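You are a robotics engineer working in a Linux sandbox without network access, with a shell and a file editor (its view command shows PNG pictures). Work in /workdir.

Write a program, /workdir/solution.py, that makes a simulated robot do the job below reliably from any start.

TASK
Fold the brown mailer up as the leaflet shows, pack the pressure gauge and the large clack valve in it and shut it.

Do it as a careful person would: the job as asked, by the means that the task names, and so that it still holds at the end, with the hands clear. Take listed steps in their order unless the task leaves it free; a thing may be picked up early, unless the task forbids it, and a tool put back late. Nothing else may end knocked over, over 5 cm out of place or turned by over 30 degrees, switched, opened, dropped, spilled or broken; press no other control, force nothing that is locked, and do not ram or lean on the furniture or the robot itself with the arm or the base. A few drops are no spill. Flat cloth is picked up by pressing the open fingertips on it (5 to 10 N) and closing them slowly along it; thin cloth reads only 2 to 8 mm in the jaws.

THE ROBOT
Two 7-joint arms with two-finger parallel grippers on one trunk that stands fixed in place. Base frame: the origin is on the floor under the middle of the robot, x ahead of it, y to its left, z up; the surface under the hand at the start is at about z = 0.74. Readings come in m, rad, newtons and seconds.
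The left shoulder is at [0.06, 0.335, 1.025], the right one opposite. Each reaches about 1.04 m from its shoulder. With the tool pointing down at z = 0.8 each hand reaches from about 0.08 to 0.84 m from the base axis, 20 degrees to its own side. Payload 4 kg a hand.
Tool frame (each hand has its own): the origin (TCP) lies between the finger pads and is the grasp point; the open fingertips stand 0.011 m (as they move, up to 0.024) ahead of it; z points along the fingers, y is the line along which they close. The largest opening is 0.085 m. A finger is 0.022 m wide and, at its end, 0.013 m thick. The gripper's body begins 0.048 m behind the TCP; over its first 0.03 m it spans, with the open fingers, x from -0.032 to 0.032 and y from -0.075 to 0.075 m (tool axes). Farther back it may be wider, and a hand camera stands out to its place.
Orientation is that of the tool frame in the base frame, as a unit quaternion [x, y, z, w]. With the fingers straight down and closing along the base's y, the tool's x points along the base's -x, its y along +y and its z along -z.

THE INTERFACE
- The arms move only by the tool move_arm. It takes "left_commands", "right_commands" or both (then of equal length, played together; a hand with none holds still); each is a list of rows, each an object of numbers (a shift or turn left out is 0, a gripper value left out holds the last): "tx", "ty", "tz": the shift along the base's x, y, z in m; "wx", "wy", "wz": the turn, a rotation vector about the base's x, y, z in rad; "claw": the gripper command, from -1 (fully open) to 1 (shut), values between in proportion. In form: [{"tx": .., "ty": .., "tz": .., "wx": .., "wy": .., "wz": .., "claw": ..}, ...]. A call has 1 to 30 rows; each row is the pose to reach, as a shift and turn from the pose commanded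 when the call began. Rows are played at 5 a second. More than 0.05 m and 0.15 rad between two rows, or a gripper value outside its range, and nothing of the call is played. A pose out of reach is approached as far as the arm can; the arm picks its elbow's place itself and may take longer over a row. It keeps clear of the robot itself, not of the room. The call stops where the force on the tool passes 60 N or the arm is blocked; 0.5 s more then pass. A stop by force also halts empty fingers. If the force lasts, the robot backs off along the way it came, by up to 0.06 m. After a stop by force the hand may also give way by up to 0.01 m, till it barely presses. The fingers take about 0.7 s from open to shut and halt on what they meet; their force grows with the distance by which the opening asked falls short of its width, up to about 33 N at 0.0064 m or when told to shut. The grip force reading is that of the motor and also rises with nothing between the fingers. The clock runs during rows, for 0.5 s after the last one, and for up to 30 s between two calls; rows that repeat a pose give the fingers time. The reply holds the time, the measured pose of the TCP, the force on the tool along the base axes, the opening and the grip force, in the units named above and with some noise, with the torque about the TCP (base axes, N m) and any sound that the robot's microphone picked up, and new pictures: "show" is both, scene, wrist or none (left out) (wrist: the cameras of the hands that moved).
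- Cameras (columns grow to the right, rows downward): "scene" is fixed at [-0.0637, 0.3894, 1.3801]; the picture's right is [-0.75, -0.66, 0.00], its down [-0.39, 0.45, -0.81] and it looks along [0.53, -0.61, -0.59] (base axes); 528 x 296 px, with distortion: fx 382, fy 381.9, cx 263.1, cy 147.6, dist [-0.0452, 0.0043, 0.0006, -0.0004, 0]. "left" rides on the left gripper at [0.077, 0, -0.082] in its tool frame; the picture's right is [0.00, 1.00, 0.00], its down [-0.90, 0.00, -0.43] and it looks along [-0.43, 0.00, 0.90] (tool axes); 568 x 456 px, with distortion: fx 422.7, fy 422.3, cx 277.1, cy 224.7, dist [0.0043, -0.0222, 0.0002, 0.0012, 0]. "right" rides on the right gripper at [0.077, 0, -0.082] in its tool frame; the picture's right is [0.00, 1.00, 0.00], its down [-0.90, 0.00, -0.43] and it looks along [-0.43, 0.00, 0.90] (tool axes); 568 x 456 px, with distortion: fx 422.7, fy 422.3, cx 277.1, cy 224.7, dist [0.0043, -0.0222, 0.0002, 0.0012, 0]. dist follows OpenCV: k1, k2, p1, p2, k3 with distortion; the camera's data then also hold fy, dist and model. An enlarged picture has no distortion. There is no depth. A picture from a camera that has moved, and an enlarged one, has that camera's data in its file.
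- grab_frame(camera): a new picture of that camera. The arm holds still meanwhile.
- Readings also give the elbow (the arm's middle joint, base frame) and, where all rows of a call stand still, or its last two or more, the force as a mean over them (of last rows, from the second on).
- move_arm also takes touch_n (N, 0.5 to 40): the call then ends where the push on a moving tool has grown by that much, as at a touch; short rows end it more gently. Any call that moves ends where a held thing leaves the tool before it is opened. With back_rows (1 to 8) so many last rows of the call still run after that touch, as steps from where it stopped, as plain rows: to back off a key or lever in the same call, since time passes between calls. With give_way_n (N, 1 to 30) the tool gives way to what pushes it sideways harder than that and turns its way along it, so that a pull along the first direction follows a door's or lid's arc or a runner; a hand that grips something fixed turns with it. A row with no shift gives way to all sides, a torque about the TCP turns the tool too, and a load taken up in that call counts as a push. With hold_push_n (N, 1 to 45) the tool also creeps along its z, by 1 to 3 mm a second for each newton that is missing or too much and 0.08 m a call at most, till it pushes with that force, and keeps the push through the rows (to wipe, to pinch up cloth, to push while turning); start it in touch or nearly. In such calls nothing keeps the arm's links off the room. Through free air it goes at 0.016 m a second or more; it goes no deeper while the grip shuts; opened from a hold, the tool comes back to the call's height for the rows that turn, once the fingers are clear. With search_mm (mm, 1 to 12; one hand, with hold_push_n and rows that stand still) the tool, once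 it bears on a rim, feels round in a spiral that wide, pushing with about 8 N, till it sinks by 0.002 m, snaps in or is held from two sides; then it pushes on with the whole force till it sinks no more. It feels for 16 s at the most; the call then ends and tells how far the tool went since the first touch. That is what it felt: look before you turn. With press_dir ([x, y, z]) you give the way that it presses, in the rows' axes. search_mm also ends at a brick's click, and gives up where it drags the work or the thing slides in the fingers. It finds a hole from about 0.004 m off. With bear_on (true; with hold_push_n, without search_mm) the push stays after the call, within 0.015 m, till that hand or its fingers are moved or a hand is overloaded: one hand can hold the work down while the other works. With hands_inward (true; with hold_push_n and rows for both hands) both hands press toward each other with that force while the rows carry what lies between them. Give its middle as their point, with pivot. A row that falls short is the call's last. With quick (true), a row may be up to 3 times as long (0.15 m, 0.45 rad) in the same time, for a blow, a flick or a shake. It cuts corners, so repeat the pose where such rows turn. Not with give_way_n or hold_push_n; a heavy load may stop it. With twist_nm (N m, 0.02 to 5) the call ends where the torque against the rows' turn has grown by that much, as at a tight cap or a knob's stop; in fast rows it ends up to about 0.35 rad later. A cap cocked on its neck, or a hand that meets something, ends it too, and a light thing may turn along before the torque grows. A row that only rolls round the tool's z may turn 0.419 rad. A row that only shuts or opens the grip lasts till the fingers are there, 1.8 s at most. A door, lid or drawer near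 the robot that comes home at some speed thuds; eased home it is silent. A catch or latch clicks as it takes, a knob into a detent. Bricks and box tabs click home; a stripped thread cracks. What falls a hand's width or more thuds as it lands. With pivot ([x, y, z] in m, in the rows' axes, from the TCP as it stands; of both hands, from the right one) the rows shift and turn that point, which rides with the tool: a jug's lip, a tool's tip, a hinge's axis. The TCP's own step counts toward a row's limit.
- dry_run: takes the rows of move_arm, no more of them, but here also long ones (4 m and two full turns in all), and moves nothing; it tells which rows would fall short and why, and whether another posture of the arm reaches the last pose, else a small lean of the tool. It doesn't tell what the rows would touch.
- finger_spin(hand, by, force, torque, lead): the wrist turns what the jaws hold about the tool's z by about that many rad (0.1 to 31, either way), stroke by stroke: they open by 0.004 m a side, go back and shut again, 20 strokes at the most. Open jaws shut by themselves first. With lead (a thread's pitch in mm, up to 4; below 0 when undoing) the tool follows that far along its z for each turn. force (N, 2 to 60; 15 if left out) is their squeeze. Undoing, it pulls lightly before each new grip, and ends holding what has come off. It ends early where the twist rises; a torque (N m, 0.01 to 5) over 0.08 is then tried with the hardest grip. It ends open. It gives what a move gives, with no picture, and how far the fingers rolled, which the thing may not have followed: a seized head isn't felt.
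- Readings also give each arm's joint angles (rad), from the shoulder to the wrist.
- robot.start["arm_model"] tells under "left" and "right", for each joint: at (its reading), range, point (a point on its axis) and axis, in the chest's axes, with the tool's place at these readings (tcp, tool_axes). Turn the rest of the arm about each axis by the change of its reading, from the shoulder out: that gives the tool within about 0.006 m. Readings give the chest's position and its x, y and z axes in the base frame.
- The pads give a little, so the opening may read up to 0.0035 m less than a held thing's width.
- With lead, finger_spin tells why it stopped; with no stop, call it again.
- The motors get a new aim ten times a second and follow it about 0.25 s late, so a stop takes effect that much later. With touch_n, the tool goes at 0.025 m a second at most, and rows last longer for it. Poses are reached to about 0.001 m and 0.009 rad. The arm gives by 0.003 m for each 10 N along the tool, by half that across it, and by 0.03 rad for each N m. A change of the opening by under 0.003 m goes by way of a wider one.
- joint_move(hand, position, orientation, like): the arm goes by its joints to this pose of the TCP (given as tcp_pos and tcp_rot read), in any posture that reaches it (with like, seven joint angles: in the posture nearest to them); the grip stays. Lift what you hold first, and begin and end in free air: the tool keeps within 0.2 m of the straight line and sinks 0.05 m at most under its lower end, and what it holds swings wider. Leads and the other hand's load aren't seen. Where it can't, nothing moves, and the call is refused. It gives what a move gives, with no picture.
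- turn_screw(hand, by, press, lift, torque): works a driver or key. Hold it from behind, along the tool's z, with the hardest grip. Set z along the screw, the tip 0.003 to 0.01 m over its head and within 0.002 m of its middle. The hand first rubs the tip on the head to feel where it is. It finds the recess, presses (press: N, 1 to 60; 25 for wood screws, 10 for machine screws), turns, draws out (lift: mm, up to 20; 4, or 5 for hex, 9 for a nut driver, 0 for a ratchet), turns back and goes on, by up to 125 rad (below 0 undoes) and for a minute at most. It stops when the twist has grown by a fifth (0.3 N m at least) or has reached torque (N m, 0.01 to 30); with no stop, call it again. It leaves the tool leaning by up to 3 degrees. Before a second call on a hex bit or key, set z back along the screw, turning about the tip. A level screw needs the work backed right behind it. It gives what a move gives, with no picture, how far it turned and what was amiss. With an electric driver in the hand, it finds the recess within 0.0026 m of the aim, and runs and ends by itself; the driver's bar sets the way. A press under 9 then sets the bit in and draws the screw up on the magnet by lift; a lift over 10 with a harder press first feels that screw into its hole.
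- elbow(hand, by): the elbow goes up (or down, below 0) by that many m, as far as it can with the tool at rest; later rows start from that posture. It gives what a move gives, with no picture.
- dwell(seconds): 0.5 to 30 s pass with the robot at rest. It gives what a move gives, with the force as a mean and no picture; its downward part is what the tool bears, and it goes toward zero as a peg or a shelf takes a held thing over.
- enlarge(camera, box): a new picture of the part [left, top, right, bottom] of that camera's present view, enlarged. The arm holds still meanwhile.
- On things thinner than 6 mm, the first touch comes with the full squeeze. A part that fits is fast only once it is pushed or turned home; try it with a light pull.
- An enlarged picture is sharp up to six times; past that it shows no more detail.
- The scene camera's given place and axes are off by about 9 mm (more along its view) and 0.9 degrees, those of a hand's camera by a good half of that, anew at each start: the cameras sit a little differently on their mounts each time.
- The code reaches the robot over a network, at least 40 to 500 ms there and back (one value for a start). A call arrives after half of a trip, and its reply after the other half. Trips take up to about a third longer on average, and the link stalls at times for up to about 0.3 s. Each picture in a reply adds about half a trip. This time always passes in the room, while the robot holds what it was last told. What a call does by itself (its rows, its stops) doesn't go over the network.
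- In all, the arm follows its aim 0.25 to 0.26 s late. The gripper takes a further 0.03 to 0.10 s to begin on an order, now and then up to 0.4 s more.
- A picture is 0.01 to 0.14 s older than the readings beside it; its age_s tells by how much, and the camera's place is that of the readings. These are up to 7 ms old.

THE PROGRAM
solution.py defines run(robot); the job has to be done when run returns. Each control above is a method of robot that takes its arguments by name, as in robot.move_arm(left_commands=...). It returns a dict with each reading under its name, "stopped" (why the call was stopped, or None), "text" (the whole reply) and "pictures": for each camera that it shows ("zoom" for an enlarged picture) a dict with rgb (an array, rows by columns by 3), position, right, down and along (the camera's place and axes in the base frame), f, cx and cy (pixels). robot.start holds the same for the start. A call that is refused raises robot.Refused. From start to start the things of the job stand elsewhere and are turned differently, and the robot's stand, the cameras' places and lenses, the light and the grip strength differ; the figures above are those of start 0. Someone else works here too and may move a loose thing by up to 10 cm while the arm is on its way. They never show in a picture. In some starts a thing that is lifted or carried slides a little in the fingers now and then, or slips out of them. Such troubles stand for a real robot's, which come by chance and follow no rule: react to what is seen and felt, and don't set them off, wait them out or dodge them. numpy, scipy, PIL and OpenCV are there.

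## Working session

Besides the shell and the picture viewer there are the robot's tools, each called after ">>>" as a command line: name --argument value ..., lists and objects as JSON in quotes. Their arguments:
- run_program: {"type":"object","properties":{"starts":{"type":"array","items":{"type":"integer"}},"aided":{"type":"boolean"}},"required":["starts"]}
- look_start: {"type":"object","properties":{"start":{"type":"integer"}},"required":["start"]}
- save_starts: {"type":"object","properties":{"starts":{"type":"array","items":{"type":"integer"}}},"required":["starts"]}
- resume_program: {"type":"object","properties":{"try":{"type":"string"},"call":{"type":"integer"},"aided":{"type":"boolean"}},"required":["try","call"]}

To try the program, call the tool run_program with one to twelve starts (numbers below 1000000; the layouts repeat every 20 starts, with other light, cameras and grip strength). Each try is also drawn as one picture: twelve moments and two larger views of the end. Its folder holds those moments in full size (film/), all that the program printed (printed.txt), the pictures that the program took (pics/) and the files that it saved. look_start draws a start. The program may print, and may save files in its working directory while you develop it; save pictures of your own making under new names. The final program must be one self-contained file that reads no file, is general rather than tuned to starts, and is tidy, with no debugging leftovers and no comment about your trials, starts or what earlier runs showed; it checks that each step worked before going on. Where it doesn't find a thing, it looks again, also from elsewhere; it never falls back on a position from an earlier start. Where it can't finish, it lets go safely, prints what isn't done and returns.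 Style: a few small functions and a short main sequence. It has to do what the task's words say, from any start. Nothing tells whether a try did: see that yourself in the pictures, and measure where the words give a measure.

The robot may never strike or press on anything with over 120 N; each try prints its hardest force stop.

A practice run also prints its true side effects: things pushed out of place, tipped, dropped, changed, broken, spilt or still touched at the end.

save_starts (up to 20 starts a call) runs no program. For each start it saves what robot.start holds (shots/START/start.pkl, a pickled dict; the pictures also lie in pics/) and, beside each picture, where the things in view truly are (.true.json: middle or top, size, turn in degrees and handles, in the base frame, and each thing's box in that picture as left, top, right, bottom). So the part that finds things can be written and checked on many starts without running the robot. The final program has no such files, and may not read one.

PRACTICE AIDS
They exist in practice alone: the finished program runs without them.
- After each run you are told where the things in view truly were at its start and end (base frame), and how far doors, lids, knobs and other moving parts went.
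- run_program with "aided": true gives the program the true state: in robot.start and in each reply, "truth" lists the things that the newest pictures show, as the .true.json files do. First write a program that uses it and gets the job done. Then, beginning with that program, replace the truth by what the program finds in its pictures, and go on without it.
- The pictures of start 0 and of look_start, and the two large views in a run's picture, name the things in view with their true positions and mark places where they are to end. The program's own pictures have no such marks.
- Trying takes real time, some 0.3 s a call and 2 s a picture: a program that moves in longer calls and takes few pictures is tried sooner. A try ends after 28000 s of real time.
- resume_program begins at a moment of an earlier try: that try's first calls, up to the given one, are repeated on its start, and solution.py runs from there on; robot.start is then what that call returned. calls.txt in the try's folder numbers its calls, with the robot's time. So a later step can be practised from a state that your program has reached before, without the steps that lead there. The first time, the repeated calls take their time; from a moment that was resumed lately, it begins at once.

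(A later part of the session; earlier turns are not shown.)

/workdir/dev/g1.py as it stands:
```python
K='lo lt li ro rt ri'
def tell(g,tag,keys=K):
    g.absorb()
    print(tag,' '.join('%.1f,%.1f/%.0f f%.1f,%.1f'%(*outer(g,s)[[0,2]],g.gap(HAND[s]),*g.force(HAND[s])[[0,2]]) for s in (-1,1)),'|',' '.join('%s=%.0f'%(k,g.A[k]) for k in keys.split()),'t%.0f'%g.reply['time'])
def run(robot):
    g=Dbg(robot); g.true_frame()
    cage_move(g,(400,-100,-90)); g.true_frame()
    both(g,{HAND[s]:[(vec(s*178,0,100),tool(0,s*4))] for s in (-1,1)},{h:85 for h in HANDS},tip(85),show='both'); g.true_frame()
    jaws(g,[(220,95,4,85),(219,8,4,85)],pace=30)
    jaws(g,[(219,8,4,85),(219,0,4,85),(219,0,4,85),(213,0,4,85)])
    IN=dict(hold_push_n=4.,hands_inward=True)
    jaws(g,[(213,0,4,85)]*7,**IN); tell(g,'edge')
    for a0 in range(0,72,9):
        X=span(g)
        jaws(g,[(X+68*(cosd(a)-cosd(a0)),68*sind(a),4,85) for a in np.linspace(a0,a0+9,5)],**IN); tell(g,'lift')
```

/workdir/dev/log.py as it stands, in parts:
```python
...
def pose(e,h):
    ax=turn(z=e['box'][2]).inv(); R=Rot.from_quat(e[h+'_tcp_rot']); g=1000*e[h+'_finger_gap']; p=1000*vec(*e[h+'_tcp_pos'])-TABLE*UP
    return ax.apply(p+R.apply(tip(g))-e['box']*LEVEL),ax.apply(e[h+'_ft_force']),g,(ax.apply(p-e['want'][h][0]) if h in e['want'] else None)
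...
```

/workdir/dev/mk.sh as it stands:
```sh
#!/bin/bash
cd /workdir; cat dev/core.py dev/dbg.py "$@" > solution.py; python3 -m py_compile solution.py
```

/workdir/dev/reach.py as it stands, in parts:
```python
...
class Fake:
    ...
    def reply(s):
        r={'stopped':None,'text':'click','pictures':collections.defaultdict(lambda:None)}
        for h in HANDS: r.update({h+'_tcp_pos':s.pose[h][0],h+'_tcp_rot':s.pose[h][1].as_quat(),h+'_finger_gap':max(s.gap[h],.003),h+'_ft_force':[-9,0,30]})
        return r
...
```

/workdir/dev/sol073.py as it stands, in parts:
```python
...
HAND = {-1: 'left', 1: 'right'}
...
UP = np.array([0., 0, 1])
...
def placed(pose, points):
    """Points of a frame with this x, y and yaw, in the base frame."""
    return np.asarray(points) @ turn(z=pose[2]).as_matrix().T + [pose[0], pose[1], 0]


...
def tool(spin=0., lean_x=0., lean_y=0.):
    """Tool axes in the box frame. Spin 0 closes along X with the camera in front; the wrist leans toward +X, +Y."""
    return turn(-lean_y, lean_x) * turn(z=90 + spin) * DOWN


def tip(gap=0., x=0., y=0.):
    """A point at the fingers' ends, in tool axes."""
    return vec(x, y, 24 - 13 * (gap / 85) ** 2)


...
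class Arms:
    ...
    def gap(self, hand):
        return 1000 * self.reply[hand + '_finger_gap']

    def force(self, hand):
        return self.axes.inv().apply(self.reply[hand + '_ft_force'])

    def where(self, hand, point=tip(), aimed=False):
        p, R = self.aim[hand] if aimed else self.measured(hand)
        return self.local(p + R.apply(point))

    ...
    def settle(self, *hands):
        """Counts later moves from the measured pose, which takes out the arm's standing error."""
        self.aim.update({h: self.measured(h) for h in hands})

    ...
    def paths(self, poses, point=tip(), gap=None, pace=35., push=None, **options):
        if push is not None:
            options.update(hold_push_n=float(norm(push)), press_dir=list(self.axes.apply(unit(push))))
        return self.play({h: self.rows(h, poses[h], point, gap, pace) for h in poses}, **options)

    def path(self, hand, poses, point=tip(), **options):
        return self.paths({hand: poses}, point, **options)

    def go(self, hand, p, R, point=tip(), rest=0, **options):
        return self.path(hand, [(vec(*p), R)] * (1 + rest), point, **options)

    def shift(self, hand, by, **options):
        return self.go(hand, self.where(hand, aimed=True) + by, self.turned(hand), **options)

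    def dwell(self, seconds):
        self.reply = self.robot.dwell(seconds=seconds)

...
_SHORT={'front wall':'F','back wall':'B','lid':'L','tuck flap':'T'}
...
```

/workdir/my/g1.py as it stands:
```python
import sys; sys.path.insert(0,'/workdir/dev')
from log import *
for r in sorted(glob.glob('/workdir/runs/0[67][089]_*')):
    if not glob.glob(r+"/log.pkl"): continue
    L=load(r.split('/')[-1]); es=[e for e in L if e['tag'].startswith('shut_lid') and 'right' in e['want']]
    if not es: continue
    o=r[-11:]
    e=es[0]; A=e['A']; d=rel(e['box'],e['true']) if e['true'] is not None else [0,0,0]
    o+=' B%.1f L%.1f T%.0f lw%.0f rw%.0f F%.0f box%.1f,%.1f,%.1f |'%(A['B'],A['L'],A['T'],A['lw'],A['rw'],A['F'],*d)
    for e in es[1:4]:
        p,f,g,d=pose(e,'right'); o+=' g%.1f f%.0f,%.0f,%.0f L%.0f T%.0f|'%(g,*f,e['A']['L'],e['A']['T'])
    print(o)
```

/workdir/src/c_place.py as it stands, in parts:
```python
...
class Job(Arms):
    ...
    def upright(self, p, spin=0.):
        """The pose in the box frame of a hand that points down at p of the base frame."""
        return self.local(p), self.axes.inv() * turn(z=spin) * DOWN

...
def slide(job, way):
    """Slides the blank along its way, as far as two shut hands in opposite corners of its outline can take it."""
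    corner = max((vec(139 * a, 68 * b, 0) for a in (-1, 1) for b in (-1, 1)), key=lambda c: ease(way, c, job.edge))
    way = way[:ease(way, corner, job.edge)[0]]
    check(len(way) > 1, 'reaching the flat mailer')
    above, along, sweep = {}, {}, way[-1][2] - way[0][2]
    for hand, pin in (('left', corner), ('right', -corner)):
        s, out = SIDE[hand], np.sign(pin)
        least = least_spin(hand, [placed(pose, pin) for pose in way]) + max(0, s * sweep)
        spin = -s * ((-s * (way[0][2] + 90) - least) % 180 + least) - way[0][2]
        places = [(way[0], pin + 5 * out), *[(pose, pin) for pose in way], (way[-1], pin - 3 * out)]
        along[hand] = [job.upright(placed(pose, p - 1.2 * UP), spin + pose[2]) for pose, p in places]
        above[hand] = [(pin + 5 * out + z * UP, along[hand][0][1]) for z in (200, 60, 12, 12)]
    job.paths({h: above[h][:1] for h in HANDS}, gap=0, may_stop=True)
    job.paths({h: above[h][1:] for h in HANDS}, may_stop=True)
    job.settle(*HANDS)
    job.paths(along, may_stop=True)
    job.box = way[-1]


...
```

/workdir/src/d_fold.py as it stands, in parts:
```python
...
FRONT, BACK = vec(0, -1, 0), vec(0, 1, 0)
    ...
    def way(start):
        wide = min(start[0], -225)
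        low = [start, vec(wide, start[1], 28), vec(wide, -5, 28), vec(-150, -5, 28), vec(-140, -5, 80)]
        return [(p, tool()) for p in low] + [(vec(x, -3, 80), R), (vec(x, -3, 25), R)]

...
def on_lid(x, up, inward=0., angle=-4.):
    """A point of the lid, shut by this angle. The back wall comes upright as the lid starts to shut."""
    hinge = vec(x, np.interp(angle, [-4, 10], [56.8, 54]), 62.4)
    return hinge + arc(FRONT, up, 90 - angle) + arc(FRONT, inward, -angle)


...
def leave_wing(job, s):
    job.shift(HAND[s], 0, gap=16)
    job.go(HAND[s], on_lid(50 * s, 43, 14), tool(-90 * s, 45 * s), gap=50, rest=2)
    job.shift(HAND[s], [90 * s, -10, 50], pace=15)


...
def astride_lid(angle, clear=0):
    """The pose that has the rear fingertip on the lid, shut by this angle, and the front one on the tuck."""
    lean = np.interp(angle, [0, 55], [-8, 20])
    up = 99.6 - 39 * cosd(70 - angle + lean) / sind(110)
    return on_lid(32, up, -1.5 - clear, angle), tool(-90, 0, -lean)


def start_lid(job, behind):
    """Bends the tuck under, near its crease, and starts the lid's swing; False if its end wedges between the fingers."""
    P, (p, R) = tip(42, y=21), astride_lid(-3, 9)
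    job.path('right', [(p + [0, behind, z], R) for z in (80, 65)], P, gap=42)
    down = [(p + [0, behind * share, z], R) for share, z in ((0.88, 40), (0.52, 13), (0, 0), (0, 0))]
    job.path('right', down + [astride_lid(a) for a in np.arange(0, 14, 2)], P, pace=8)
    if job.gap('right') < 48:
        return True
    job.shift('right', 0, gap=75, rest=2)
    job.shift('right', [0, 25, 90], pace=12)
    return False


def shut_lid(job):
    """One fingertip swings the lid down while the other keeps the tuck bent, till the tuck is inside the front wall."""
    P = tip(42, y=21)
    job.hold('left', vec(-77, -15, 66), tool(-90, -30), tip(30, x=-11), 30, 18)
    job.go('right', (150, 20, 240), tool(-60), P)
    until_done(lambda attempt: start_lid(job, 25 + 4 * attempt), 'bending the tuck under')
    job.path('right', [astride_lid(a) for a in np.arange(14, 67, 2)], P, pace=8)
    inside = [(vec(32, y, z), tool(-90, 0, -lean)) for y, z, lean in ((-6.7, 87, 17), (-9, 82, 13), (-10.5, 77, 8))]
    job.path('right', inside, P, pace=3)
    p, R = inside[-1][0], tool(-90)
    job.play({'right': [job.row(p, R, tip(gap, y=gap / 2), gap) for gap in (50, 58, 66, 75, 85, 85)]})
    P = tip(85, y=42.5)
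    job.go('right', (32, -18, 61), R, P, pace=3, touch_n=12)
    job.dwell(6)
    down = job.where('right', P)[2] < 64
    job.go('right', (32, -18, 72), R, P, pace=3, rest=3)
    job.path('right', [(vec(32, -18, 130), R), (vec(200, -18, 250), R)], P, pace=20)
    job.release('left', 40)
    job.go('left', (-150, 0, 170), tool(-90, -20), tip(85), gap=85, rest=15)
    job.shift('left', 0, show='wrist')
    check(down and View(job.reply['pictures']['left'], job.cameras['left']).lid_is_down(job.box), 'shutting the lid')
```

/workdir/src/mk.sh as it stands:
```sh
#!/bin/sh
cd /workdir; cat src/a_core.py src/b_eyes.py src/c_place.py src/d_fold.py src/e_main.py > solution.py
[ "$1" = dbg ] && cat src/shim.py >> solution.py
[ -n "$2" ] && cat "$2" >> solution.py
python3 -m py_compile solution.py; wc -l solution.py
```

```bash
cd /workdir; sed -i 's/0\[67\]\[089\]_/073_/' my/g1.py; python3 my/g1.py; python3 dev/log.py 073_start78 78-97; for s in 89 92; do python3 dev/log.py 073_start$s 'leave_wing|square_left' 'lw rw L B'; done
```

```text
073_start78 B86.0 L0.2 T53 lw97 rw91 F86 box0.7,0.1,-0.5 | g42.4 f0,-0,0 L0 T53| g42.9 f-3,-2,6 L30 T105| g42.9 f-0,-3,1 L77 T95|
073_start79 B86.1 L0.0 T55 lw89 rw89 F86 box0.2,0.4,0.5 | g42.0 f-1,0,-1 L0 T55| g42.5 f-1,-0,3 L14 T111| g44.0 f-1,-2,5 L62 T108|
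073_start80 B86.0 L-1.3 T54 lw92 rw89 F86 box0.6,0.2,-0.1 | g42.0 f0,-1,1 L-1 T54| g42.4 f-0,-0,2 L13 T109| g42.9 f-0,-1,5 L63 T110|
073_start81 B86.2 L-0.6 T55 lw92 rw90 F86 box0.4,0.4,0.3 | g41.7 f-0,1,-1 L-1 T55| g42.6 f-0,0,3 L12 T110| g43.0 f0,-3,5 L63 T108|
073_start82 B86.3 L-0.8 T54 lw90 rw89 F86 box0.1,-0.0,0.4 | g42.5 f0,0,0 L-1 T54| g42.5 f-1,-2,4 L19 T112| g44.0 f0,-3,5 L62 T109|
073_start83 B86.0 L-1.3 T54 lw84 rw90 F86 box0.1,0.3,0.5 | g42.4 f0,-0,0 L-1 T54| g42.8 f-1,0,1 L11 T111| g43.3 f-0,-3,4 L62 T110|
073_start84 B86.2 L-1.0 T55 lw90 rw90 F86 box0.2,-0.3,0.1 | g42.3 f0,2,0 L-1 T55| g42.5 f-1,-1,4 L12 T111| g43.5 f0,-3,4 L62 T110|
073_start85 B86.1 L0.0 T52 lw91 rw90 F86 box0.1,0.1,-0.1 | g42.3 f0,0,0 L0 T52| g42.7 f-0,-0,4 L15 T112| g43.6 f-1,-4,5 L62 T108|
073_start86 B86.2 L0.1 T57 lw91 rw89 F87 box1.0,0.3,-0.5 | g42.3 f0,1,1 L0 T57| g42.7 f0,-0,2 L14 T109| g43.4 f0,-2,3 L62 T110|
073_start88 B86.2 L0.5 T54 lw89 rw90 F86 box0.3,-0.3,-0.2 | g42.6 f-1,0,-0 L0 T54| g40.0 f1,1,4 L13 T111| g43.7 f0,-2,4 L62 T112|
073_start89 B86.0 L0.3 T53 lw99 rw89 F85 box1.1,0.2,-0.4 | g42.6 f0,-0,-0 L0 T53| g42.9 f1,-0,3 L12 T109| g43.7 f0,-2,5 L62 T110|
073_start92 B86.2 L0.4 T55 lw102 rw91 F86 box0.9,0.6,0.1 | g42.1 f0,-0,2 L0 T55| g42.5 f0,1,2 L12 T110| g43.2 f-0,-4,5 L62 T109|
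78 t214 crease_back:741/set_out:677/slide:655 L -144,74,12.2 g0.0 f0,1,0 R 143,-74,11.6 g0.0 f-1,0,0 |
79 t218 slide:657 L -90,187,0.4 g0.0 f-4,2,6 e0,1,2 R 36,-91,2.6 g0.0 f5,-4,13 e3,-2,4 | box-19,32,-27.9
80 t220 look:482 L -138,65,207.3 g0.0 f0,0,0 e-2,0,0 R 133,-64,206.7 g0.0 f1,0,-1 e-3,1,0 | box17,-6,12.7
81 t227 look:483 L -171,-41,219.7 g85.2 f0,0,-1 R 169,-39,221.0 g85.3 f0,0,0 | box17,-6,12.7
82 t228 look:483 L -171,-41,219.6 g85.2 f-1,-1,0 R 169,-39,220.9 g85.3 f0,0,1 | box17,-6,12.7
83 t229 look:484 L -171,-41,219.7 g85.2 f0,0,1 R 169,-39,220.9 g85.3 f0,0,0 | box17,-6,12.7 FIT 0.65 err -0.5,0.1,-0.0 FIT 0.66 err -0.5,0.1,-0.0 FIT 0.66 err -0.5,0.0,-0.0
84 t237 slide:654 L -144,73,199.6 g0.0 f0,0,0 R 144,-73,199.8 g0.0 f2,1,0 |
85 t239 slide:655 L -142,73,11.9 g0.0 f0,1,1 R 145,-74,11.9 g0.0 f1,0,0 |
86 t241 slide:657 L -143,72,0.1 g0.0 f0,-1,0 e-9,-32,1 R 143,-73,0.0 g0.0 f0,0,0 e40,11,1 | STOP row 3 (right hand): the force on the tool passed its limit at 60
87 t243 look:482 L -140,32,208.9 g0.0 f-1,-1,0 e-2,0,2 R 173,-46,207.5 g0.0 f-1,0,0 | box17,-6,12.7
88 t249 look:483 L -172,-41,221.0 g84.9 f1,0,0 e-2,-1,1 R 169,-40,220.1 g85.1 f0,-1,-1 | box17,-6,12.7
89 t250 look:484 L -172,-41,221.0 g84.9 f-1,0,0 e-2,-1,1 R 169,-40,220.1 g85.1 f0,0,1 | box17,-6,12.7 FIT 0.71 err -0.4,-0.1,-0.1 FIT 0.73 err -0.4,-0.1,-0.1 FIT 0.73 err -0.4,-0.1,-0.1
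90 t259 slide:654 L -142,73,200.4 g0.0 f0,0,1 R 144,-73,199.8 g0.0 f0,0,0 |
91 t261 slide:655 L -143,73,12.7 g0.0 f0,0,0 R 146,-72,12.2 g0.0 f1,0,0 |
92 t264 slide:657 L -135,105,-0.2 g0.0 f-3,1,4 e-2,2,1 R 106,-84,1.6 g0.0 f6,-2,12 e2,-1,3 | box-12,8,-10.5
93 t266 look:482 L -136,68,206.6 g0.0 f0,1,0 e0,3,0 R 135,-67,207.3 g0.0 f0,0,1 e-1,-2,0 | box3,-1,2.1
94 t273 look:483 L -169,-39,217.8 g85.1 f-1,0,0 e1,1,-2 R 168,-42,220.0 g84.8 f0,0,1 e-2,-2,0 | box3,-1,2.1
95 t274 look:483 L -169,-39,217.8 g85.1 f0,0,0 e1,1,-2 R 169,-42,219.4 g84.8 f-1,1,0 e-1,-2,0 | box3,-1,2.1
96 t275 look:484 L -169,-39,217.8 g85.1 f1,0,0 e1,1,-2 R 169,-42,219.4 g84.8 f0,0,0 e-1,-2,0 | box3,-1,2.1 FIT 0.79 err -0.3,-0.1,0.1 FIT 0.80 err -0.3,-0.1,0.1 FIT 0.80 err -0.3,-0.1,0.1
289 t839 fold_flaps:1016/leave_wing:981 R 52,53,105.9 g17.3 f2,2,0 | lw=172 rw=152 L=3 box-1,3,0.6
290 t841 leave_wing:982 R 54,44,110.0 g50.1 f1,0,0 | rw=121 lw=172 L=3 box-1,6,1.0
291 t843 leave_wing:983 R 144,36,160.5 g50.1 f-1,0,0 | lw=172 L=3 rw=89 B=86 box0,6,1.0
295 t857 leave_wing:981 L -51,59,105.0 g15.9 f0,0,0 | lw=158 L=0 B=86 rw=89 box0,6,1.0
296 t859 leave_wing:982 L -53,45,109.1 g50.0 f-1,-1,-1 | lw=120 L=0 B=86 rw=89 box0,7,0.7
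297 t861 leave_wing:983 L -143,35,158.5 g50.0 f0,0,-1 | lw=104 L=0 rw=89 B=86 box-2,8,2.1
298 t867 square_left_wing:991 L -23,24,118.9 g0.0 f0,0,0 | lw=104 L=0 rw=89 B=86 box-2,8,2.1
299 t871 square_left_wing:992 L -35,-38,159.3 g0.0 f0,0,0 | lw=99 L=0 rw=89 box-2,8,2.0
273 t666 fold_flaps:1016/leave_wing:981 R 51,54,105.3 g15.5 f2,2,0 | rw=157 lw=172 L=3 box0,3,0.5
274 t667 leave_wing:982 R 54,47,109.6 g50.2 f0,0,1 | rw=124 lw=172 L=3 box1,6,1.3
275 t669 leave_wing:983 R 145,37,158.7 g50.2 f0,0,0 e2,1,-1 | lw=172 L=3 rw=91 B=86 box1,5,1.5
279 t682 leave_wing:981 L -50,58,105.9 g15.9 f0,0,0 | lw=157 L=0 B=86 rw=91 box1,5,0.4
280 t683 leave_wing:982 L -52,44,109.4 g50.0 f0,0,0 | lw=120 L=0 B=86 rw=91 box2,6,-0.1
281 t685 leave_wing:983 L -142,34,159.8 g50.0 f-1,0,0 | lw=104 L=1 B=86 rw=91 box-5,9,4.6
282 t691 square_left_wing:991 L -23,22,117.6 g0.0 f1,-1,0 e2,-3,-1 | lw=104 L=1 rw=91 B=86 box-5,9,4.6
283 t694 square_left_wing:992 L -33,-39,158.5 g0.0 f0,0,0 e2,-2,-1 | lw=102 L=0 rw=91 box-5,9,4.5
```

```bash
cd /workdir; python3 - <<'E'
p='src/d_fold.py'; s=open(p).read()
old=s[s.index('def start_lid'):s.index('def shut_lid')]
new='''def start_lid(job, behind):
    """Bends the tuck under and starts the lid's swing; False if the tuck's end wedges between the fingers."""
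    P, (p, R) = tip(42, y=21), astride_lid(-3, 9)
    job.path('right', [(p + [0, behind, z], R) for z in (80, 65)], P, gap=54)
    job.go('right', p + 6 * BACK, R, P, pace=8)
    job.path('right', [(p, R)] * 3 + [astride_lid(a) for a in np.arange(0, 14, 2)], P, gap=42, pace=8)
    if job.gap('right') < 48:
        return True
    job.shift('right', 0, gap=75, rest=2)
    job.shift('right', [0, 25, 90], pace=12)
    return False


'''
s=s.replace(old,new)
s=s.replace("start_lid(job, 25 + 4 * attempt)","start_lid(job, 28 + 5 * attempt)")
s=s.replace("""on_lid(50 * s, 43, 14), tool(-90 * s, 45 * s), gap=50, rest=2)
    job.shift(HAND[s], [90 * s, -10, 50], pace=15)""","""on_lid(50 * s, 43, 12), tool(-90 * s, 45 * s), gap=58, rest=2)
    job.shift(HAND[s], [90 * s, -3, 50], pace=15)""")
open(p,'w').write(s)
p='src/c_place.py'; s=open(p).read()
old=s[s.index("        places = [(way[0], pin + 5 * out)"):s.index("    job.paths({h: above[h][:1]")]
new='''        places = [(way[0], pin + 5 * out + z * UP) for z in (8, 4, 2, 0)]
        places += [(pose, pin) for pose in way] + [(way[-1], pin - 3 * out)]
        along[hand] = [job.upright(placed(pose, p - 1.2 * UP), spin + pose[2]) for pose, p in places]
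        above[hand] = [(pin + 5 * out + z * UP, along[hand][0][1]) for z in (200, 60, 12, 12)]
'''
s=s.replace(old,new); open(p,'w').write(s)
E
cat > my/x.py <<'E'
_F=open('probe.txt','w')
def show(job,tag,keys='B L T',hand='right'):
    A={_SHORT.get(x['name'][13:]):x.get('now') for x in job.reply.get('truth') or []}
    g=job.gap(hand); p=job.where(hand,tip(g,y=-g/2))
    print(tag,'front %.0f,%.0f g%.1f gf%.0f f%.0f,%.0f,%.0f'%(p[1],p[2],g,job.reply[hand+'_gripper_force'],*job.force(hand)),' '.join('%s=%.0f'%(k,A[k]) for k in keys.split() if k in A),job.reply['stopped'] and 'STOP' or '',file=_F,flush=True,end=' | ' if tag[0]==' ' else '\n')
_start=start_lid
def start_lid(job,behind):
    P,(p,R)=tip(42,y=21),astride_lid(-3,9)
    if behind==28:
      for dy in (0,-4,4,-8,-12,7):
        job.path('right',[(p+[0,28+dy,z],R) for z in (80,65)],P,gap=54); job.dwell(2); show(job,' rest')
        job.go('right',p+[0,6+22*8/65+dy,8],R,P,pace=8,may_stop=True); show(job,'dy %d'%dy)
        job.path('right',[(p+[0,28+dy,80],R)],P,pace=15,may_stop=True); job.settle('right')
    r=_start(job,behind); show(job,'real'); return r
E
src/mk.sh dbg my/x.py
```

```text
1161 solution.py
```

>>> run_program --starts '[78,87,90,91,93,94]' --aided true

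```text
start 78: the program ran to its end; ended at 902 s after 337 calls; force stops 0; side effects: none; picture: runs/074_start78/film.png
truly, at the start (base frame, m): brown mailer middle [0.506, -0.248, 0.741], turned 6.0 degrees; pressure gauge middle [0.479, 0.139, 0.748], turned -64.0 degrees; brown mailer inside top [0.506, -0.244, 0.743], turned 6.0 degrees; large clack valve middle [0.556, 0.101, 0.749], turned -138.0 degrees; brown mailer front wall middle [0.515, -0.33, 0.741], turned to 0.0 degrees (shut 90.0, open 0.0); brown mailer right front ear middle [0.617, -0.318, 0.741], turned to -0.0 degrees (shut 90.0, open 0.0); brown mailer right outer wall middle [0.62, -0.237, 0.741], turned to -0.0 degrees (shut 90.0, open 0.0); brown mailer left front ear middle [0.413, -0.339, 0.741], turned to -0.0 degrees (shut 90.0, open 0.0); brown mailer right wall top middle [0.653, -0.233, 0.741], turned to -0.0 degrees (shut 90.0, open 0.0); brown mailer left outer wall middle [0.393, -0.26, 0.741], turned to -0.0 degrees (shut 90.0, open 0.0); brown mailer back wall middle [0.498, -0.167, 0.741], turned to -0.0 degrees (shut 90.0, open 0.0); brown mailer right inner wall middle [0.686, -0.23, 0.741], turned to -0.0 degrees (shut 90.0, open 0.0); brown mailer right back ear middle [0.6, -0.158, 0.741], turned to 0.0 degrees (shut 90.0, open 0.0); brown mailer left wall top middle [0.359, -0.264, 0.741], turned to -0.0 degrees (shut 90.0, open 0.0); brown mailer tuck flap middle [0.482, -0.011, 0.741], turned to -0.0 degrees (shut 90.0, open 0.0); brown mailer left back ear middle [0.396, -0.179, 0.741], turned to 0.0 degrees (shut 90.0, open 0.0)
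truly, at the end (base frame, m): brown mailer middle [0.43, -0.126, 0.741], turned -90.0 degrees; brown mailer left wall top middle [0.431, -0.046, 0.803], turned to 84.5 degrees (shut 90.0, open 0.0); brown mailer left outer wall middle [0.431, -0.043, 0.772], turned to 89.6 degrees (shut 90.0, open 0.0); brown mailer left lid wing middle [0.432, -0.055, 0.778], turned to 91.7 degrees (shut 90.0, open 0.0); brown mailer left inner wall middle [0.431, -0.05, 0.773], turned to 94.8 degrees (shut 90.0, open 0.0); brown mailer left front ear middle [0.4, -0.046, 0.772], turned to 89.4 degrees (shut 90.0, open 0.0); brown mailer lid middle [0.43, -0.126, 0.801], turned to 91.0 degrees (shut 90.0, open 0.0); brown mailer tuck flap middle [0.381, -0.126, 0.772], turned to 88.5 degrees (shut 90.0, open 0.0); brown mailer front wall middle [0.377, -0.126, 0.772], turned to 86.2 degrees (shut 90.0, open 0.0); brown mailer back wall middle [0.481, -0.127, 0.772], turned to 91.2 degrees (shut 90.0, open 0.0); brown mailer right wall top middle [0.43, -0.206, 0.803], turned to 87.1 degrees (shut 90.0, open 0.0); brown mailer right front ear middle [0.399, -0.206, 0.772], turned to 89.4 degrees (shut 90.0, open 0.0); brown mailer right outer wall middle [0.43, -0.21, 0.772], turned to 89.5 degrees (shut 90.0, open 0.0); brown mailer right inner wall middle [0.43, -0.203, 0.773], turned to 92.2 degrees (shut 90.0, open 0.0); whistle disc middle [0.459, 0.243, 0.758], turned -90.0 degrees; whistle bowl middle [0.527, 0.245, 0.799], turned -90.0 degrees
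truly, parts that move: brown mailer front wall turns from 90 (shut) to 0 (open) degrees: 0 at the start, -0.1 to 146.3 on the way, 86.2 at the end; brown mailer right front ear turns from 90 (shut) to 0 (open) degrees: -0 at the start, -27.5 to 153.1 on the way, 89.4 at the end; brown mailer right outer wall turns from 90 (shut) to 0 (open) degrees: -0 at the start, -0 to 90.4 on the way, 89.5 at the end; brown mailer left front ear turns from 90 (shut) to 0 (open) degrees: -0 at the start, -27.5 to 150 on the way, 89.4 at the end; brown mailer right wall top turns from 90 (shut) to 0 (open) degrees: -0 at the start, -1.1 to 97.9 on the way, 87.1 at the end; brown mailer left outer wall turns from 90 (shut) to 0 (open) degrees: -0 at the start, -0.9 to 90.4 on the way, 89.6 at the end; brown mailer back wall turns from 90 (shut) to 0 (open) degrees: -0 at the start, -0.1 to 148.2 on the way, 91.2 at the end; brown mailer right inner wall turns from 90 (shut) to 0 (open) degrees: -0 at the start, -0 to 108.9 on the way, 92.2 at the end
The mailer is folded, packed and shut.

start 87: the program ran to its end; ended at 765 s after 306 calls; force stops 0; side effects: none; picture: runs/074_start87/film.png
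truly, at the start (base frame, m): brown mailer middle [0.451, -0.131, 0.741], turned -124.0 degrees; pressure gauge middle [0.351, 0.188, 0.748], turned -100.0 degrees; brown mailer inside top [0.454, -0.134, 0.743], turned -124.0 degrees; large clack valve middle [0.473, 0.128, 0.749], turned -153.0 degrees; whistle bowl middle [0.527, 0.295, 0.799], turned -90.0 degrees; brown mailer back wall middle [0.519, -0.177, 0.741], turned to -0.0 degrees (shut 90.0, open 0.0); whistle bell middle [0.533, 0.365, 0.773], turned -90.0 degrees; brown mailer lid middle [0.586, -0.222, 0.741], turned to -0.0 degrees (shut 90.0, open 0.0); whistle disc middle [0.459, 0.293, 0.758], turned -90.0 degrees; brown mailer right back ear middle [0.461, -0.261, 0.741], turned to 0.0 degrees (shut 90.0, open 0.0); copper washer middle [0.463, 0.35, 0.759], turned -90.0 degrees; brown mailer left back ear middle [0.575, -0.091, 0.741], turned to 0.0 degrees (shut 90.0, open 0.0); brown mailer right lid wing middle [0.534, -0.3, 0.741], turned to 0.0 degrees (shut 90.0, open 0.0); brown mailer right outer wall middle [0.388, -0.226, 0.741], turned to -0.0 degrees (shut 90.0, open 0.0); brown mailer left lid wing middle [0.639, -0.143, 0.741], turned to 0.0 degrees (shut 90.0, open 0.0); brown mailer left outer wall middle [0.514, -0.037, 0.741], turned to -0.0 degrees (shut 90.0, open 0.0)
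truly, at the end (base frame, m): brown mailer left wall top middle [0.439, -0.05, 0.803], turned to 88.4 degrees (shut 90.0, open 0.0); brown mailer left outer wall middle [0.439, -0.046, 0.772], turned to 89.5 degrees (shut 90.0, open 0.0); brown mailer left lid wing middle [0.44, -0.059, 0.778], turned to 93.0 degrees (shut 90.0, open 0.0); brown mailer left front ear middle [0.408, -0.048, 0.772], turned to 89.4 degrees (shut 90.0, open 0.0); brown mailer lid middle [0.434, -0.13, 0.8], turned to 91.3 degrees (shut 90.0, open 0.0); brown mailer back wall middle [0.485, -0.133, 0.772], turned to 91.3 degrees (shut 90.0, open 0.0); brown mailer tuck flap middle [0.385, -0.127, 0.771], turned to 88.2 degrees (shut 90.0, open 0.0); brown mailer front wall middle [0.38, -0.126, 0.772], turned to 86.1 degrees (shut 90.0, open 0.0); brown mailer right wall top middle [0.429, -0.21, 0.802], turned to 91.2 degrees (shut 90.0, open 0.0); brown mailer right front ear middle [0.398, -0.208, 0.772], turned to 89.4 degrees (shut 90.0, open 0.0); brown mailer right outer wall middle [0.428, -0.213, 0.772], turned to 89.5 degrees (shut 90.0, open 0.0); brown mailer right lid wing middle [0.43, -0.202, 0.778], turned to 89.9 degrees (shut 90.0, open 0.0); brown mailer right inner wall middle [0.429, -0.206, 0.773], turned to 88.2 degrees (shut 90.0, open 0.0); green t-shirt middle [0.457, -0.659, 0.773]; mailer leaflet middle [0.827, -0.19, 0.873], turned -90.0 degrees
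truly, parts that move: brown mailer back wall turns from 90 (shut) to 0 (open) degrees: -0 at the start, -0 to 148.2 on the way, 91.3 at the end; brown mailer lid turns from 90 (shut) to 0 (open) degrees: -0 at the start, -1.4 to 91.4 on the way, 91.3 at the end; brown mailer right back ear turns from 90 (shut) to 0 (open) degrees: 0 at the start, -27.8 to 151 on the way, 89.4 at the end; brown mailer left back ear turns from 90 (shut) to 0 (open) degrees: 0 at the start, -27.8 to 148.8 on the way, 89.5 at the end; brown mailer right lid wing turns from 90 (shut) to 0 (open) degrees: 0 at the start, 0 to 155.2 on the way, 89.9 at the end; brown mailer right outer wall turns from 90 (shut) to 0 (open) degrees: -0 at the start, -0 to 90 on the way, 89.5 at the end; brown mailer left lid wing turns from 90 (shut) to 0 (open) degrees: 0 at the start, 0 to 172 on the way, 93 at the end; brown mailer left outer wall turns from 90 (shut) to 0 (open) degrees: -0 at the start, -0.3 to 90.4 on the way, 89.5 at the end
The mailer is folded, packed and shut.

start 90: the program ran to its end; ended at 746 s after 294 calls; force stops 0; side effects: none; picture: runs/074_start90/film.png
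truly, at the start (base frame, m): brown mailer middle [0.492, -0.15, 0.741], turned -96.0 degrees; pressure gauge middle [0.338, 0.173, 0.748], turned 37.0 degrees; brown mailer inside top [0.496, -0.151, 0.743], turned -96.0 degrees; large clack valve middle [0.559, 0.204, 0.749], turned -147.0 degrees; brown mailer back wall middle [0.574, -0.158, 0.741], turned to -0.0 degrees (shut 90.0, open 0.0); brown mailer right outer wall middle [0.481, -0.264, 0.741], turned to -0.0 degrees (shut 90.0, open 0.0); brown mailer right back ear middle [0.562, -0.26, 0.741], turned to 0.0 degrees (shut 90.0, open 0.0); brown mailer front wall middle [0.411, -0.142, 0.741], turned to 0.0 degrees (shut 90.0, open 0.0); brown mailer right wall top middle [0.478, -0.298, 0.741], turned to -0.0 degrees (shut 90.0, open 0.0); brown mailer right front ear middle [0.402, -0.244, 0.741], turned to -0.0 degrees (shut 90.0, open 0.0); brown mailer right inner wall middle [0.474, -0.33, 0.741], turned to -0.0 degrees (shut 90.0, open 0.0); brown mailer lid middle [0.654, -0.166, 0.741], turned to -0.0 degrees (shut 90.0, open 0.0); brown mailer right lid wing middle [0.645, -0.26, 0.741], turned to 0.0 degrees (shut 90.0, open 0.0); brown mailer left back ear middle [0.582, -0.056, 0.741], turned to 0.0 degrees (shut 90.0, open 0.0); brown mailer left outer wall middle [0.503, -0.037, 0.741], turned to -0.0 degrees (shut 90.0, open 0.0); brown mailer left front ear middle [0.422, -0.041, 0.741], turned to -0.0 degrees (shut 90.0, open 0.0)
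truly, at the end (base frame, m): brown mailer middle [0.436, -0.128, 0.741], turned -92.0 degrees; brown mailer left wall top middle [0.439, -0.048, 0.803], turned to 85.9 degrees (shut 90.0, open 0.0); brown mailer left lid wing middle [0.439, -0.056, 0.779], turned to 90.7 degrees (shut 90.0, open 0.0); brown mailer left outer wall middle [0.439, -0.044, 0.772], turned to 89.5 degrees (shut 90.0, open 0.0); brown mailer left inner wall middle [0.439, -0.051, 0.773], turned to 93.4 degrees (shut 90.0, open 0.0); brown mailer left front ear middle [0.408, -0.047, 0.772], turned to 89.4 degrees (shut 90.0, open 0.0); brown mailer lid middle [0.436, -0.128, 0.801], turned to 90.3 degrees (shut 90.0, open 0.0); brown mailer tuck flap middle [0.387, -0.126, 0.773], turned to 89.1 degrees (shut 90.0, open 0.0); brown mailer back wall middle [0.487, -0.13, 0.772], turned to 91.3 degrees (shut 90.0, open 0.0); brown mailer front wall middle [0.382, -0.126, 0.772], turned to 85.3 degrees (shut 90.0, open 0.0); brown mailer right wall top middle [0.433, -0.208, 0.803], turned to 86.5 degrees (shut 90.0, open 0.0); brown mailer right front ear middle [0.402, -0.207, 0.772], turned to 89.4 degrees (shut 90.0, open 0.0); brown mailer right outer wall middle [0.433, -0.211, 0.772], turned to 89.5 degrees (shut 90.0, open 0.0); brown mailer right inner wall middle [0.434, -0.204, 0.773], turned to 92.8 degrees (shut 90.0, open 0.0); green t-shirt middle [0.507, -0.559, 0.773]; whistle disc middle [0.509, 0.393, 0.758], turned -90.0 degrees
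truly, parts that move: brown mailer back wall turns from 90 (shut) to 0 (open) degrees: -0 at the start, -0 to 148.2 on the way, 91.3 at the end; brown mailer right outer wall turns from 90 (shut) to 0 (open) degrees: -0 at the start, -0.2 to 90.4 on the way, 89.5 at the end; brown mailer right back ear turns from 90 (shut) to 0 (open) degrees: 0 at the start, -27.8 to 148.9 on the way, 89.4 at the end; brown mailer front wall turns from 90 (shut) to 0 (open) degrees: 0 at the start, -0.3 to 146.8 on the way, 85.3 at the end; brown mailer right wall top turns from 90 (shut) to 0 (open) degrees: -0 at the start, -1.5 to 96.9 on the way, 86.5 at the end; brown mailer right front ear turns from 90 (shut) to 0 (open) degrees: -0 at the start, -27.9 to 147.9 on the way, 89.4 at the end; brown mailer right inner wall turns from 90 (shut) to 0 (open) degrees: -0 at the start, -0 to 107 on the way, 92.8 at the end; brown mailer lid turns from 90 (shut) to 0 (open) degrees: -0 at the start, -1.4 to 90.4 on the way, 90.3 at the end
The mailer is folded, packed and shut.

start 91: the program ran to its end; ended at 839 s after 326 calls; force stops 0; side effects: none; picture: runs/074_start91/film.png
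truly, at the start (base frame, m): brown mailer middle [0.488, -0.144, 0.741], turned -133.0 degrees; pressure gauge middle [0.561, 0.157, 0.748], turned -107.0 degrees; brown mailer inside top [0.491, -0.147, 0.743], turned -133.0 degrees; large clack valve middle [0.509, 0.282, 0.749], turned -173.0 degrees; brown mailer back wall middle [0.548, -0.2, 0.741], turned to -0.0 degrees (shut 90.0, open 0.0); brown mailer right back ear middle [0.477, -0.274, 0.741], turned to 0.0 degrees (shut 90.0, open 0.0); brown mailer right outer wall middle [0.41, -0.227, 0.741], turned to -0.0 degrees (shut 90.0, open 0.0); whistle bowl middle [0.577, 0.395, 0.799], turned -90.0 degrees; brown mailer lid middle [0.607, -0.255, 0.741], turned to -0.0 degrees (shut 90.0, open 0.0); whistle disc middle [0.509, 0.393, 0.758], turned -90.0 degrees; brown mailer right lid wing middle [0.542, -0.324, 0.741], turned to 0.0 degrees (shut 90.0, open 0.0); brown mailer right wall top middle [0.387, -0.251, 0.741], turned to -0.0 degrees (shut 90.0, open 0.0); brown mailer front wall middle [0.429, -0.088, 0.741], turned to 0.0 degrees (shut 90.0, open 0.0); brown mailer left back ear middle [0.617, -0.125, 0.741], turned to 0.0 degrees (shut 90.0, open 0.0); brown mailer right front ear middle [0.36, -0.163, 0.741], turned to -0.0 degrees (shut 90.0, open 0.0); brown mailer right inner wall middle [0.364, -0.275, 0.741], turned to -0.0 degrees (shut 90.0, open 0.0)
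truly, at the end (base frame, m): brown mailer middle [0.44, -0.132, 0.741], turned -91.0 degrees; brown mailer left wall top middle [0.442, -0.052, 0.803], turned to 85.5 degrees (shut 90.0, open 0.0); brown mailer left outer wall middle [0.442, -0.049, 0.772], turned to 89.6 degrees (shut 90.0, open 0.0); brown mailer left lid wing middle [0.443, -0.061, 0.778], turned to 92.9 degrees (shut 90.0, open 0.0); brown mailer left inner wall middle [0.442, -0.056, 0.773], turned to 93.8 degrees (shut 90.0, open 0.0); brown mailer left front ear middle [0.41, -0.051, 0.773], turned to 89.4 degrees (shut 90.0, open 0.0); brown mailer lid middle [0.44, -0.132, 0.8], turned to 91.3 degrees (shut 90.0, open 0.0); brown mailer back wall middle [0.491, -0.133, 0.772], turned to 91.2 degrees (shut 90.0, open 0.0); brown mailer tuck flap middle [0.391, -0.131, 0.771], turned to 88.1 degrees (shut 90.0, open 0.0); brown mailer front wall middle [0.386, -0.131, 0.772], turned to 84.8 degrees (shut 90.0, open 0.0); brown mailer right wall top middle [0.438, -0.212, 0.803], turned to 82.3 degrees (shut 90.0, open 0.0); brown mailer right front ear middle [0.406, -0.212, 0.773], turned to 89.4 degrees (shut 90.0, open 0.0); brown mailer right outer wall middle [0.438, -0.216, 0.772], turned to 89.6 degrees (shut 90.0, open 0.0); brown mailer right inner wall middle [0.438, -0.209, 0.774], turned to 96.9 degrees (shut 90.0, open 0.0); green t-shirt middle [0.507, -0.559, 0.773]; whistle disc middle [0.509, 0.393, 0.758], turned -90.0 degrees
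truly, parts that move: brown mailer back wall turns from 90 (shut) to 0 (open) degrees: -0 at the start, -0.1 to 147.7 on the way, 91.2 at the end; brown mailer right back ear turns from 90 (shut) to 0 (open) degrees: 0 at the start, -27.3 to 148.6 on the way, 89.4 at the end; brown mailer right outer wall turns from 90 (shut) to 0 (open) degrees: -0 at the start, -0.1 to 91 on the way, 89.6 at the end; brown mailer lid turns from 90 (shut) to 0 (open) degrees: -0 at the start, -0.9 to 91.4 on the way, 91.3 at the end; brown mailer right lid wing turns from 90 (shut) to 0 (open) degrees: 0 at the start, 0 to 154.8 on the way, 89 at the end; brown mailer right wall top turns from 90 (shut) to 0 (open) degrees: -0 at the start, -1.5 to 95.1 on the way, 82.3 at the end; brown mailer front wall turns from 90 (shut) to 0 (open) degrees: 0 at the start, -0.1 to 146.6 on the way, 84.8 at the end; brown mailer left back ear turns from 90 (shut) to 0 (open) degrees: 0 at the start, -27.3 to 149.9 on the way, 89.5 at the end
The mailer is folded, packed and shut.

start 93: the program ran to its end; ended at 931 s after 326 calls; force stops 0; side effects: none; picture: runs/074_start93/film.png
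truly, at the start (base frame, m): brown mailer middle [0.322, -0.256, 0.741], turned -76.0 degrees; pressure gauge middle [0.383, 0.017, 0.748], turned 147.0 degrees; brown mailer inside top [0.326, -0.255, 0.743], turned -76.0 degrees; large clack valve middle [0.477, -0.002, 0.749], turned -37.0 degrees; brown mailer right back ear middle [0.426, -0.335, 0.741], turned to 0.0 degrees (shut 90.0, open 0.0); brown mailer right inner wall middle [0.367, -0.431, 0.741], turned to -0.0 degrees (shut 90.0, open 0.0); brown mailer right lid wing middle [0.503, -0.307, 0.741], turned to 0.0 degrees (shut 90.0, open 0.0); brown mailer right wall top middle [0.359, -0.399, 0.741], turned to -0.0 degrees (shut 90.0, open 0.0); brown mailer right outer wall middle [0.351, -0.366, 0.741], turned to -0.0 degrees (shut 90.0, open 0.0); brown mailer back wall middle [0.402, -0.235, 0.741], turned to -0.0 degrees (shut 90.0, open 0.0); brown mailer lid middle [0.48, -0.215, 0.741], turned to -0.0 degrees (shut 90.0, open 0.0); brown mailer right front ear middle [0.27, -0.375, 0.741], turned to -0.0 degrees (shut 90.0, open 0.0); brown mailer tuck flap middle [0.554, -0.196, 0.741], turned to -0.0 degrees (shut 90.0, open 0.0); brown mailer left lid wing middle [0.456, -0.124, 0.741], turned to 0.0 degrees (shut 90.0, open 0.0); green t-shirt middle [0.407, -0.709, 0.773]; brown mailer front wall middle [0.243, -0.276, 0.741], turned to 0.0 degrees (shut 90.0, open 0.0)
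truly, at the end (base frame, m): brown mailer left wall top middle [0.407, -0.047, 0.803], turned to 82.7 degrees (shut 90.0, open 0.0); brown mailer left lid wing middle [0.408, -0.056, 0.779], turned to 91.4 degrees (shut 90.0, open 0.0); brown mailer left outer wall middle [0.408, -0.044, 0.772], turned to 89.6 degrees (shut 90.0, open 0.0); brown mailer left front ear middle [0.376, -0.047, 0.772], turned to 89.4 degrees (shut 90.0, open 0.0); brown mailer lid middle [0.407, -0.127, 0.801], turned to 90.4 degrees (shut 90.0, open 0.0); brown mailer tuck flap middle [0.357, -0.127, 0.773], turned to 89.0 degrees (shut 90.0, open 0.0); brown mailer front wall middle [0.352, -0.127, 0.772], turned to 85.2 degrees (shut 90.0, open 0.0); brown mailer back wall middle [0.457, -0.128, 0.772], turned to 91.3 degrees (shut 90.0, open 0.0); brown mailer right wall top middle [0.405, -0.207, 0.802], turned to 92.1 degrees (shut 90.0, open 0.0); brown mailer right front ear middle [0.374, -0.207, 0.772], turned to 89.4 degrees (shut 90.0, open 0.0); brown mailer right outer wall middle [0.405, -0.211, 0.772], turned to 89.5 degrees (shut 90.0, open 0.0); brown mailer right inner wall middle [0.405, -0.204, 0.773], turned to 87.2 degrees (shut 90.0, open 0.0); whistle bowl middle [0.477, 0.245, 0.799], turned -90.0 degrees; whistle parts board middle [0.449, 0.415, 0.753], turned -90.0 degrees
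truly, parts that move: brown mailer right back ear turns from 90 (shut) to 0 (open) degrees: 0 at the start, -25.6 to 149.2 on the way, 89.4 at the end; brown mailer right inner wall turns from 90 (shut) to 0 (open) degrees: -0 at the start, -0 to 100.2 on the way, 87.2 at the end; brown mailer right lid wing turns from 90 (shut) to 0 (open) degrees: 0 at the start, -0.3 to 152.1 on the way, 89 at the end; brown mailer right wall top turns from 90 (shut) to 0 (open) degrees: -0 at the start, -1.4 to 96.5 on the way, 92.1 at the end; brown mailer right outer wall turns from 90 (shut) to 0 (open) degrees: -0 at the start, -0.1 to 90.4 on the way, 89.5 at the end; brown mailer back wall turns from 90 (shut) to 0 (open) degrees: -0 at the start, -0 to 147.2 on the way, 91.3 at the end; brown mailer lid turns from 90 (shut) to 0 (open) degrees: -0 at the start, -0.4 to 90.4 on the way, 90.4 at the end; brown mailer right front ear turns from 90 (shut) to 0 (open) degrees: -0 at the start, -27.9 to 147.7 on the way, 89.4 at the end
The mailer is folded, packed and shut.

start 94: the program ran to its end; ended at 809 s after 317 calls; force stops 0; side effects: none; picture: runs/074_start94/film.png
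truly, at the start (base frame, m): brown mailer middle [0.494, -0.077, 0.741], turned 164.0 degrees; pressure gauge middle [0.422, 0.115, 0.748], turned -173.0 degrees; brown mailer inside top [0.493, -0.081, 0.743], turned 164.0 degrees; large clack valve middle [0.507, 0.274, 0.749], turned 156.0 degrees; brown mailer lid middle [0.448, -0.233, 0.741], turned to -0.0 degrees (shut 90.0, open 0.0); brown mailer left lid wing middle [0.538, -0.26, 0.741], turned to 0.0 degrees (shut 90.0, open 0.0); brown mailer back wall middle [0.471, -0.156, 0.741], turned to -0.0 degrees (shut 90.0, open 0.0); brown mailer left back ear middle [0.569, -0.184, 0.741], turned to 0.0 degrees (shut 90.0, open 0.0); brown mailer tuck flap middle [0.426, -0.307, 0.741], turned to -0.0 degrees (shut 90.0, open 0.0); brown mailer right lid wing middle [0.357, -0.207, 0.741], turned to 0.0 degrees (shut 90.0, open 0.0); brown mailer left outer wall middle [0.603, -0.11, 0.741], turned to -0.0 degrees (shut 90.0, open 0.0); brown mailer right back ear middle [0.373, -0.126, 0.741], turned to 0.0 degrees (shut 90.0, open 0.0); brown mailer left wall top middle [0.636, -0.119, 0.741], turned to -0.0 degrees (shut 90.0, open 0.0); brown mailer left inner wall middle [0.667, -0.129, 0.741], turned to -0.0 degrees (shut 90.0, open 0.0); brown mailer right outer wall middle [0.385, -0.045, 0.741], turned to -0.0 degrees (shut 90.0, open 0.0); whistle bowl middle [0.527, 0.395, 0.799], turned -90.0 degrees
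truly, at the end (base frame, m): brown mailer middle [0.431, -0.125, 0.741], turned -92.0 degrees; brown mailer left wall top middle [0.434, -0.045, 0.803], turned to 86.0 degrees (shut 90.0, open 0.0); brown mailer left outer wall middle [0.434, -0.042, 0.772], turned to 89.5 degrees (shut 90.0, open 0.0); brown mailer left lid wing middle [0.435, -0.054, 0.778], turned to 90.4 degrees (shut 90.0, open 0.0); brown mailer left inner wall middle [0.434, -0.049, 0.773], turned to 93.3 degrees (shut 90.0, open 0.0); brown mailer lid middle [0.431, -0.125, 0.8], turned to 91.2 degrees (shut 90.0, open 0.0); brown mailer tuck flap middle [0.382, -0.123, 0.771], turned to 88.3 degrees (shut 90.0, open 0.0); brown mailer back wall middle [0.482, -0.127, 0.772], turned to 91.3 degrees (shut 90.0, open 0.0); brown mailer front wall middle [0.378, -0.123, 0.772], turned to 86.5 degrees (shut 90.0, open 0.0); brown mailer right wall top middle [0.427, -0.205, 0.803], turned to 89.0 degrees (shut 90.0, open 0.0); brown mailer right front ear middle [0.397, -0.204, 0.772], turned to 89.4 degrees (shut 90.0, open 0.0); brown mailer right outer wall middle [0.427, -0.209, 0.772], turned to 89.5 degrees (shut 90.0, open 0.0); brown mailer right inner wall middle [0.428, -0.202, 0.773], turned to 90.3 degrees (shut 90.0, open 0.0); green t-shirt middle [0.457, -0.559, 0.773]; whistle bowl middle [0.527, 0.395, 0.799], turned -90.0 degrees; mailer leaflet middle [0.83, -0.062, 0.873], turned -89.0 degrees
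truly, parts that move: brown mailer lid turns from 90 (shut) to 0 (open) degrees: -0 at the start, -0.8 to 91.3 on the way, 91.2 at the end; brown mailer left lid wing turns from 90 (shut) to 0 (open) degrees: 0 at the start, 0 to 172 on the way, 90.4 at the end; brown mailer back wall turns from 90 (shut) to 0 (open) degrees: -0 at the start, -0.2 to 148.3 on the way, 91.3 at the end; brown mailer left back ear turns from 90 (shut) to 0 (open) degrees: 0 at the start, -27.8 to 148.8 on the way, 89.5 at the end; brown mailer tuck flap turns from 90 (shut) to 0 (open) degrees: -0 at the start, -0 to 112.4 on the way, 88.3 at the end; brown mailer right lid wing turns from 90 (shut) to 0 (open) degrees: 0 at the start, 0 to 154.3 on the way, 89.3 at the end; brown mailer left outer wall turns from 90 (shut) to 0 (open) degrees: -0 at the start, -0.8 to 90.4 on the way, 89.5 at the end; brown mailer right back ear turns from 90 (shut) to 0 (open) degrees: 0 at the start, -27.8 to 152.3 on the way, 89.4 at the end
The mailer is folded, packed and shut.
```

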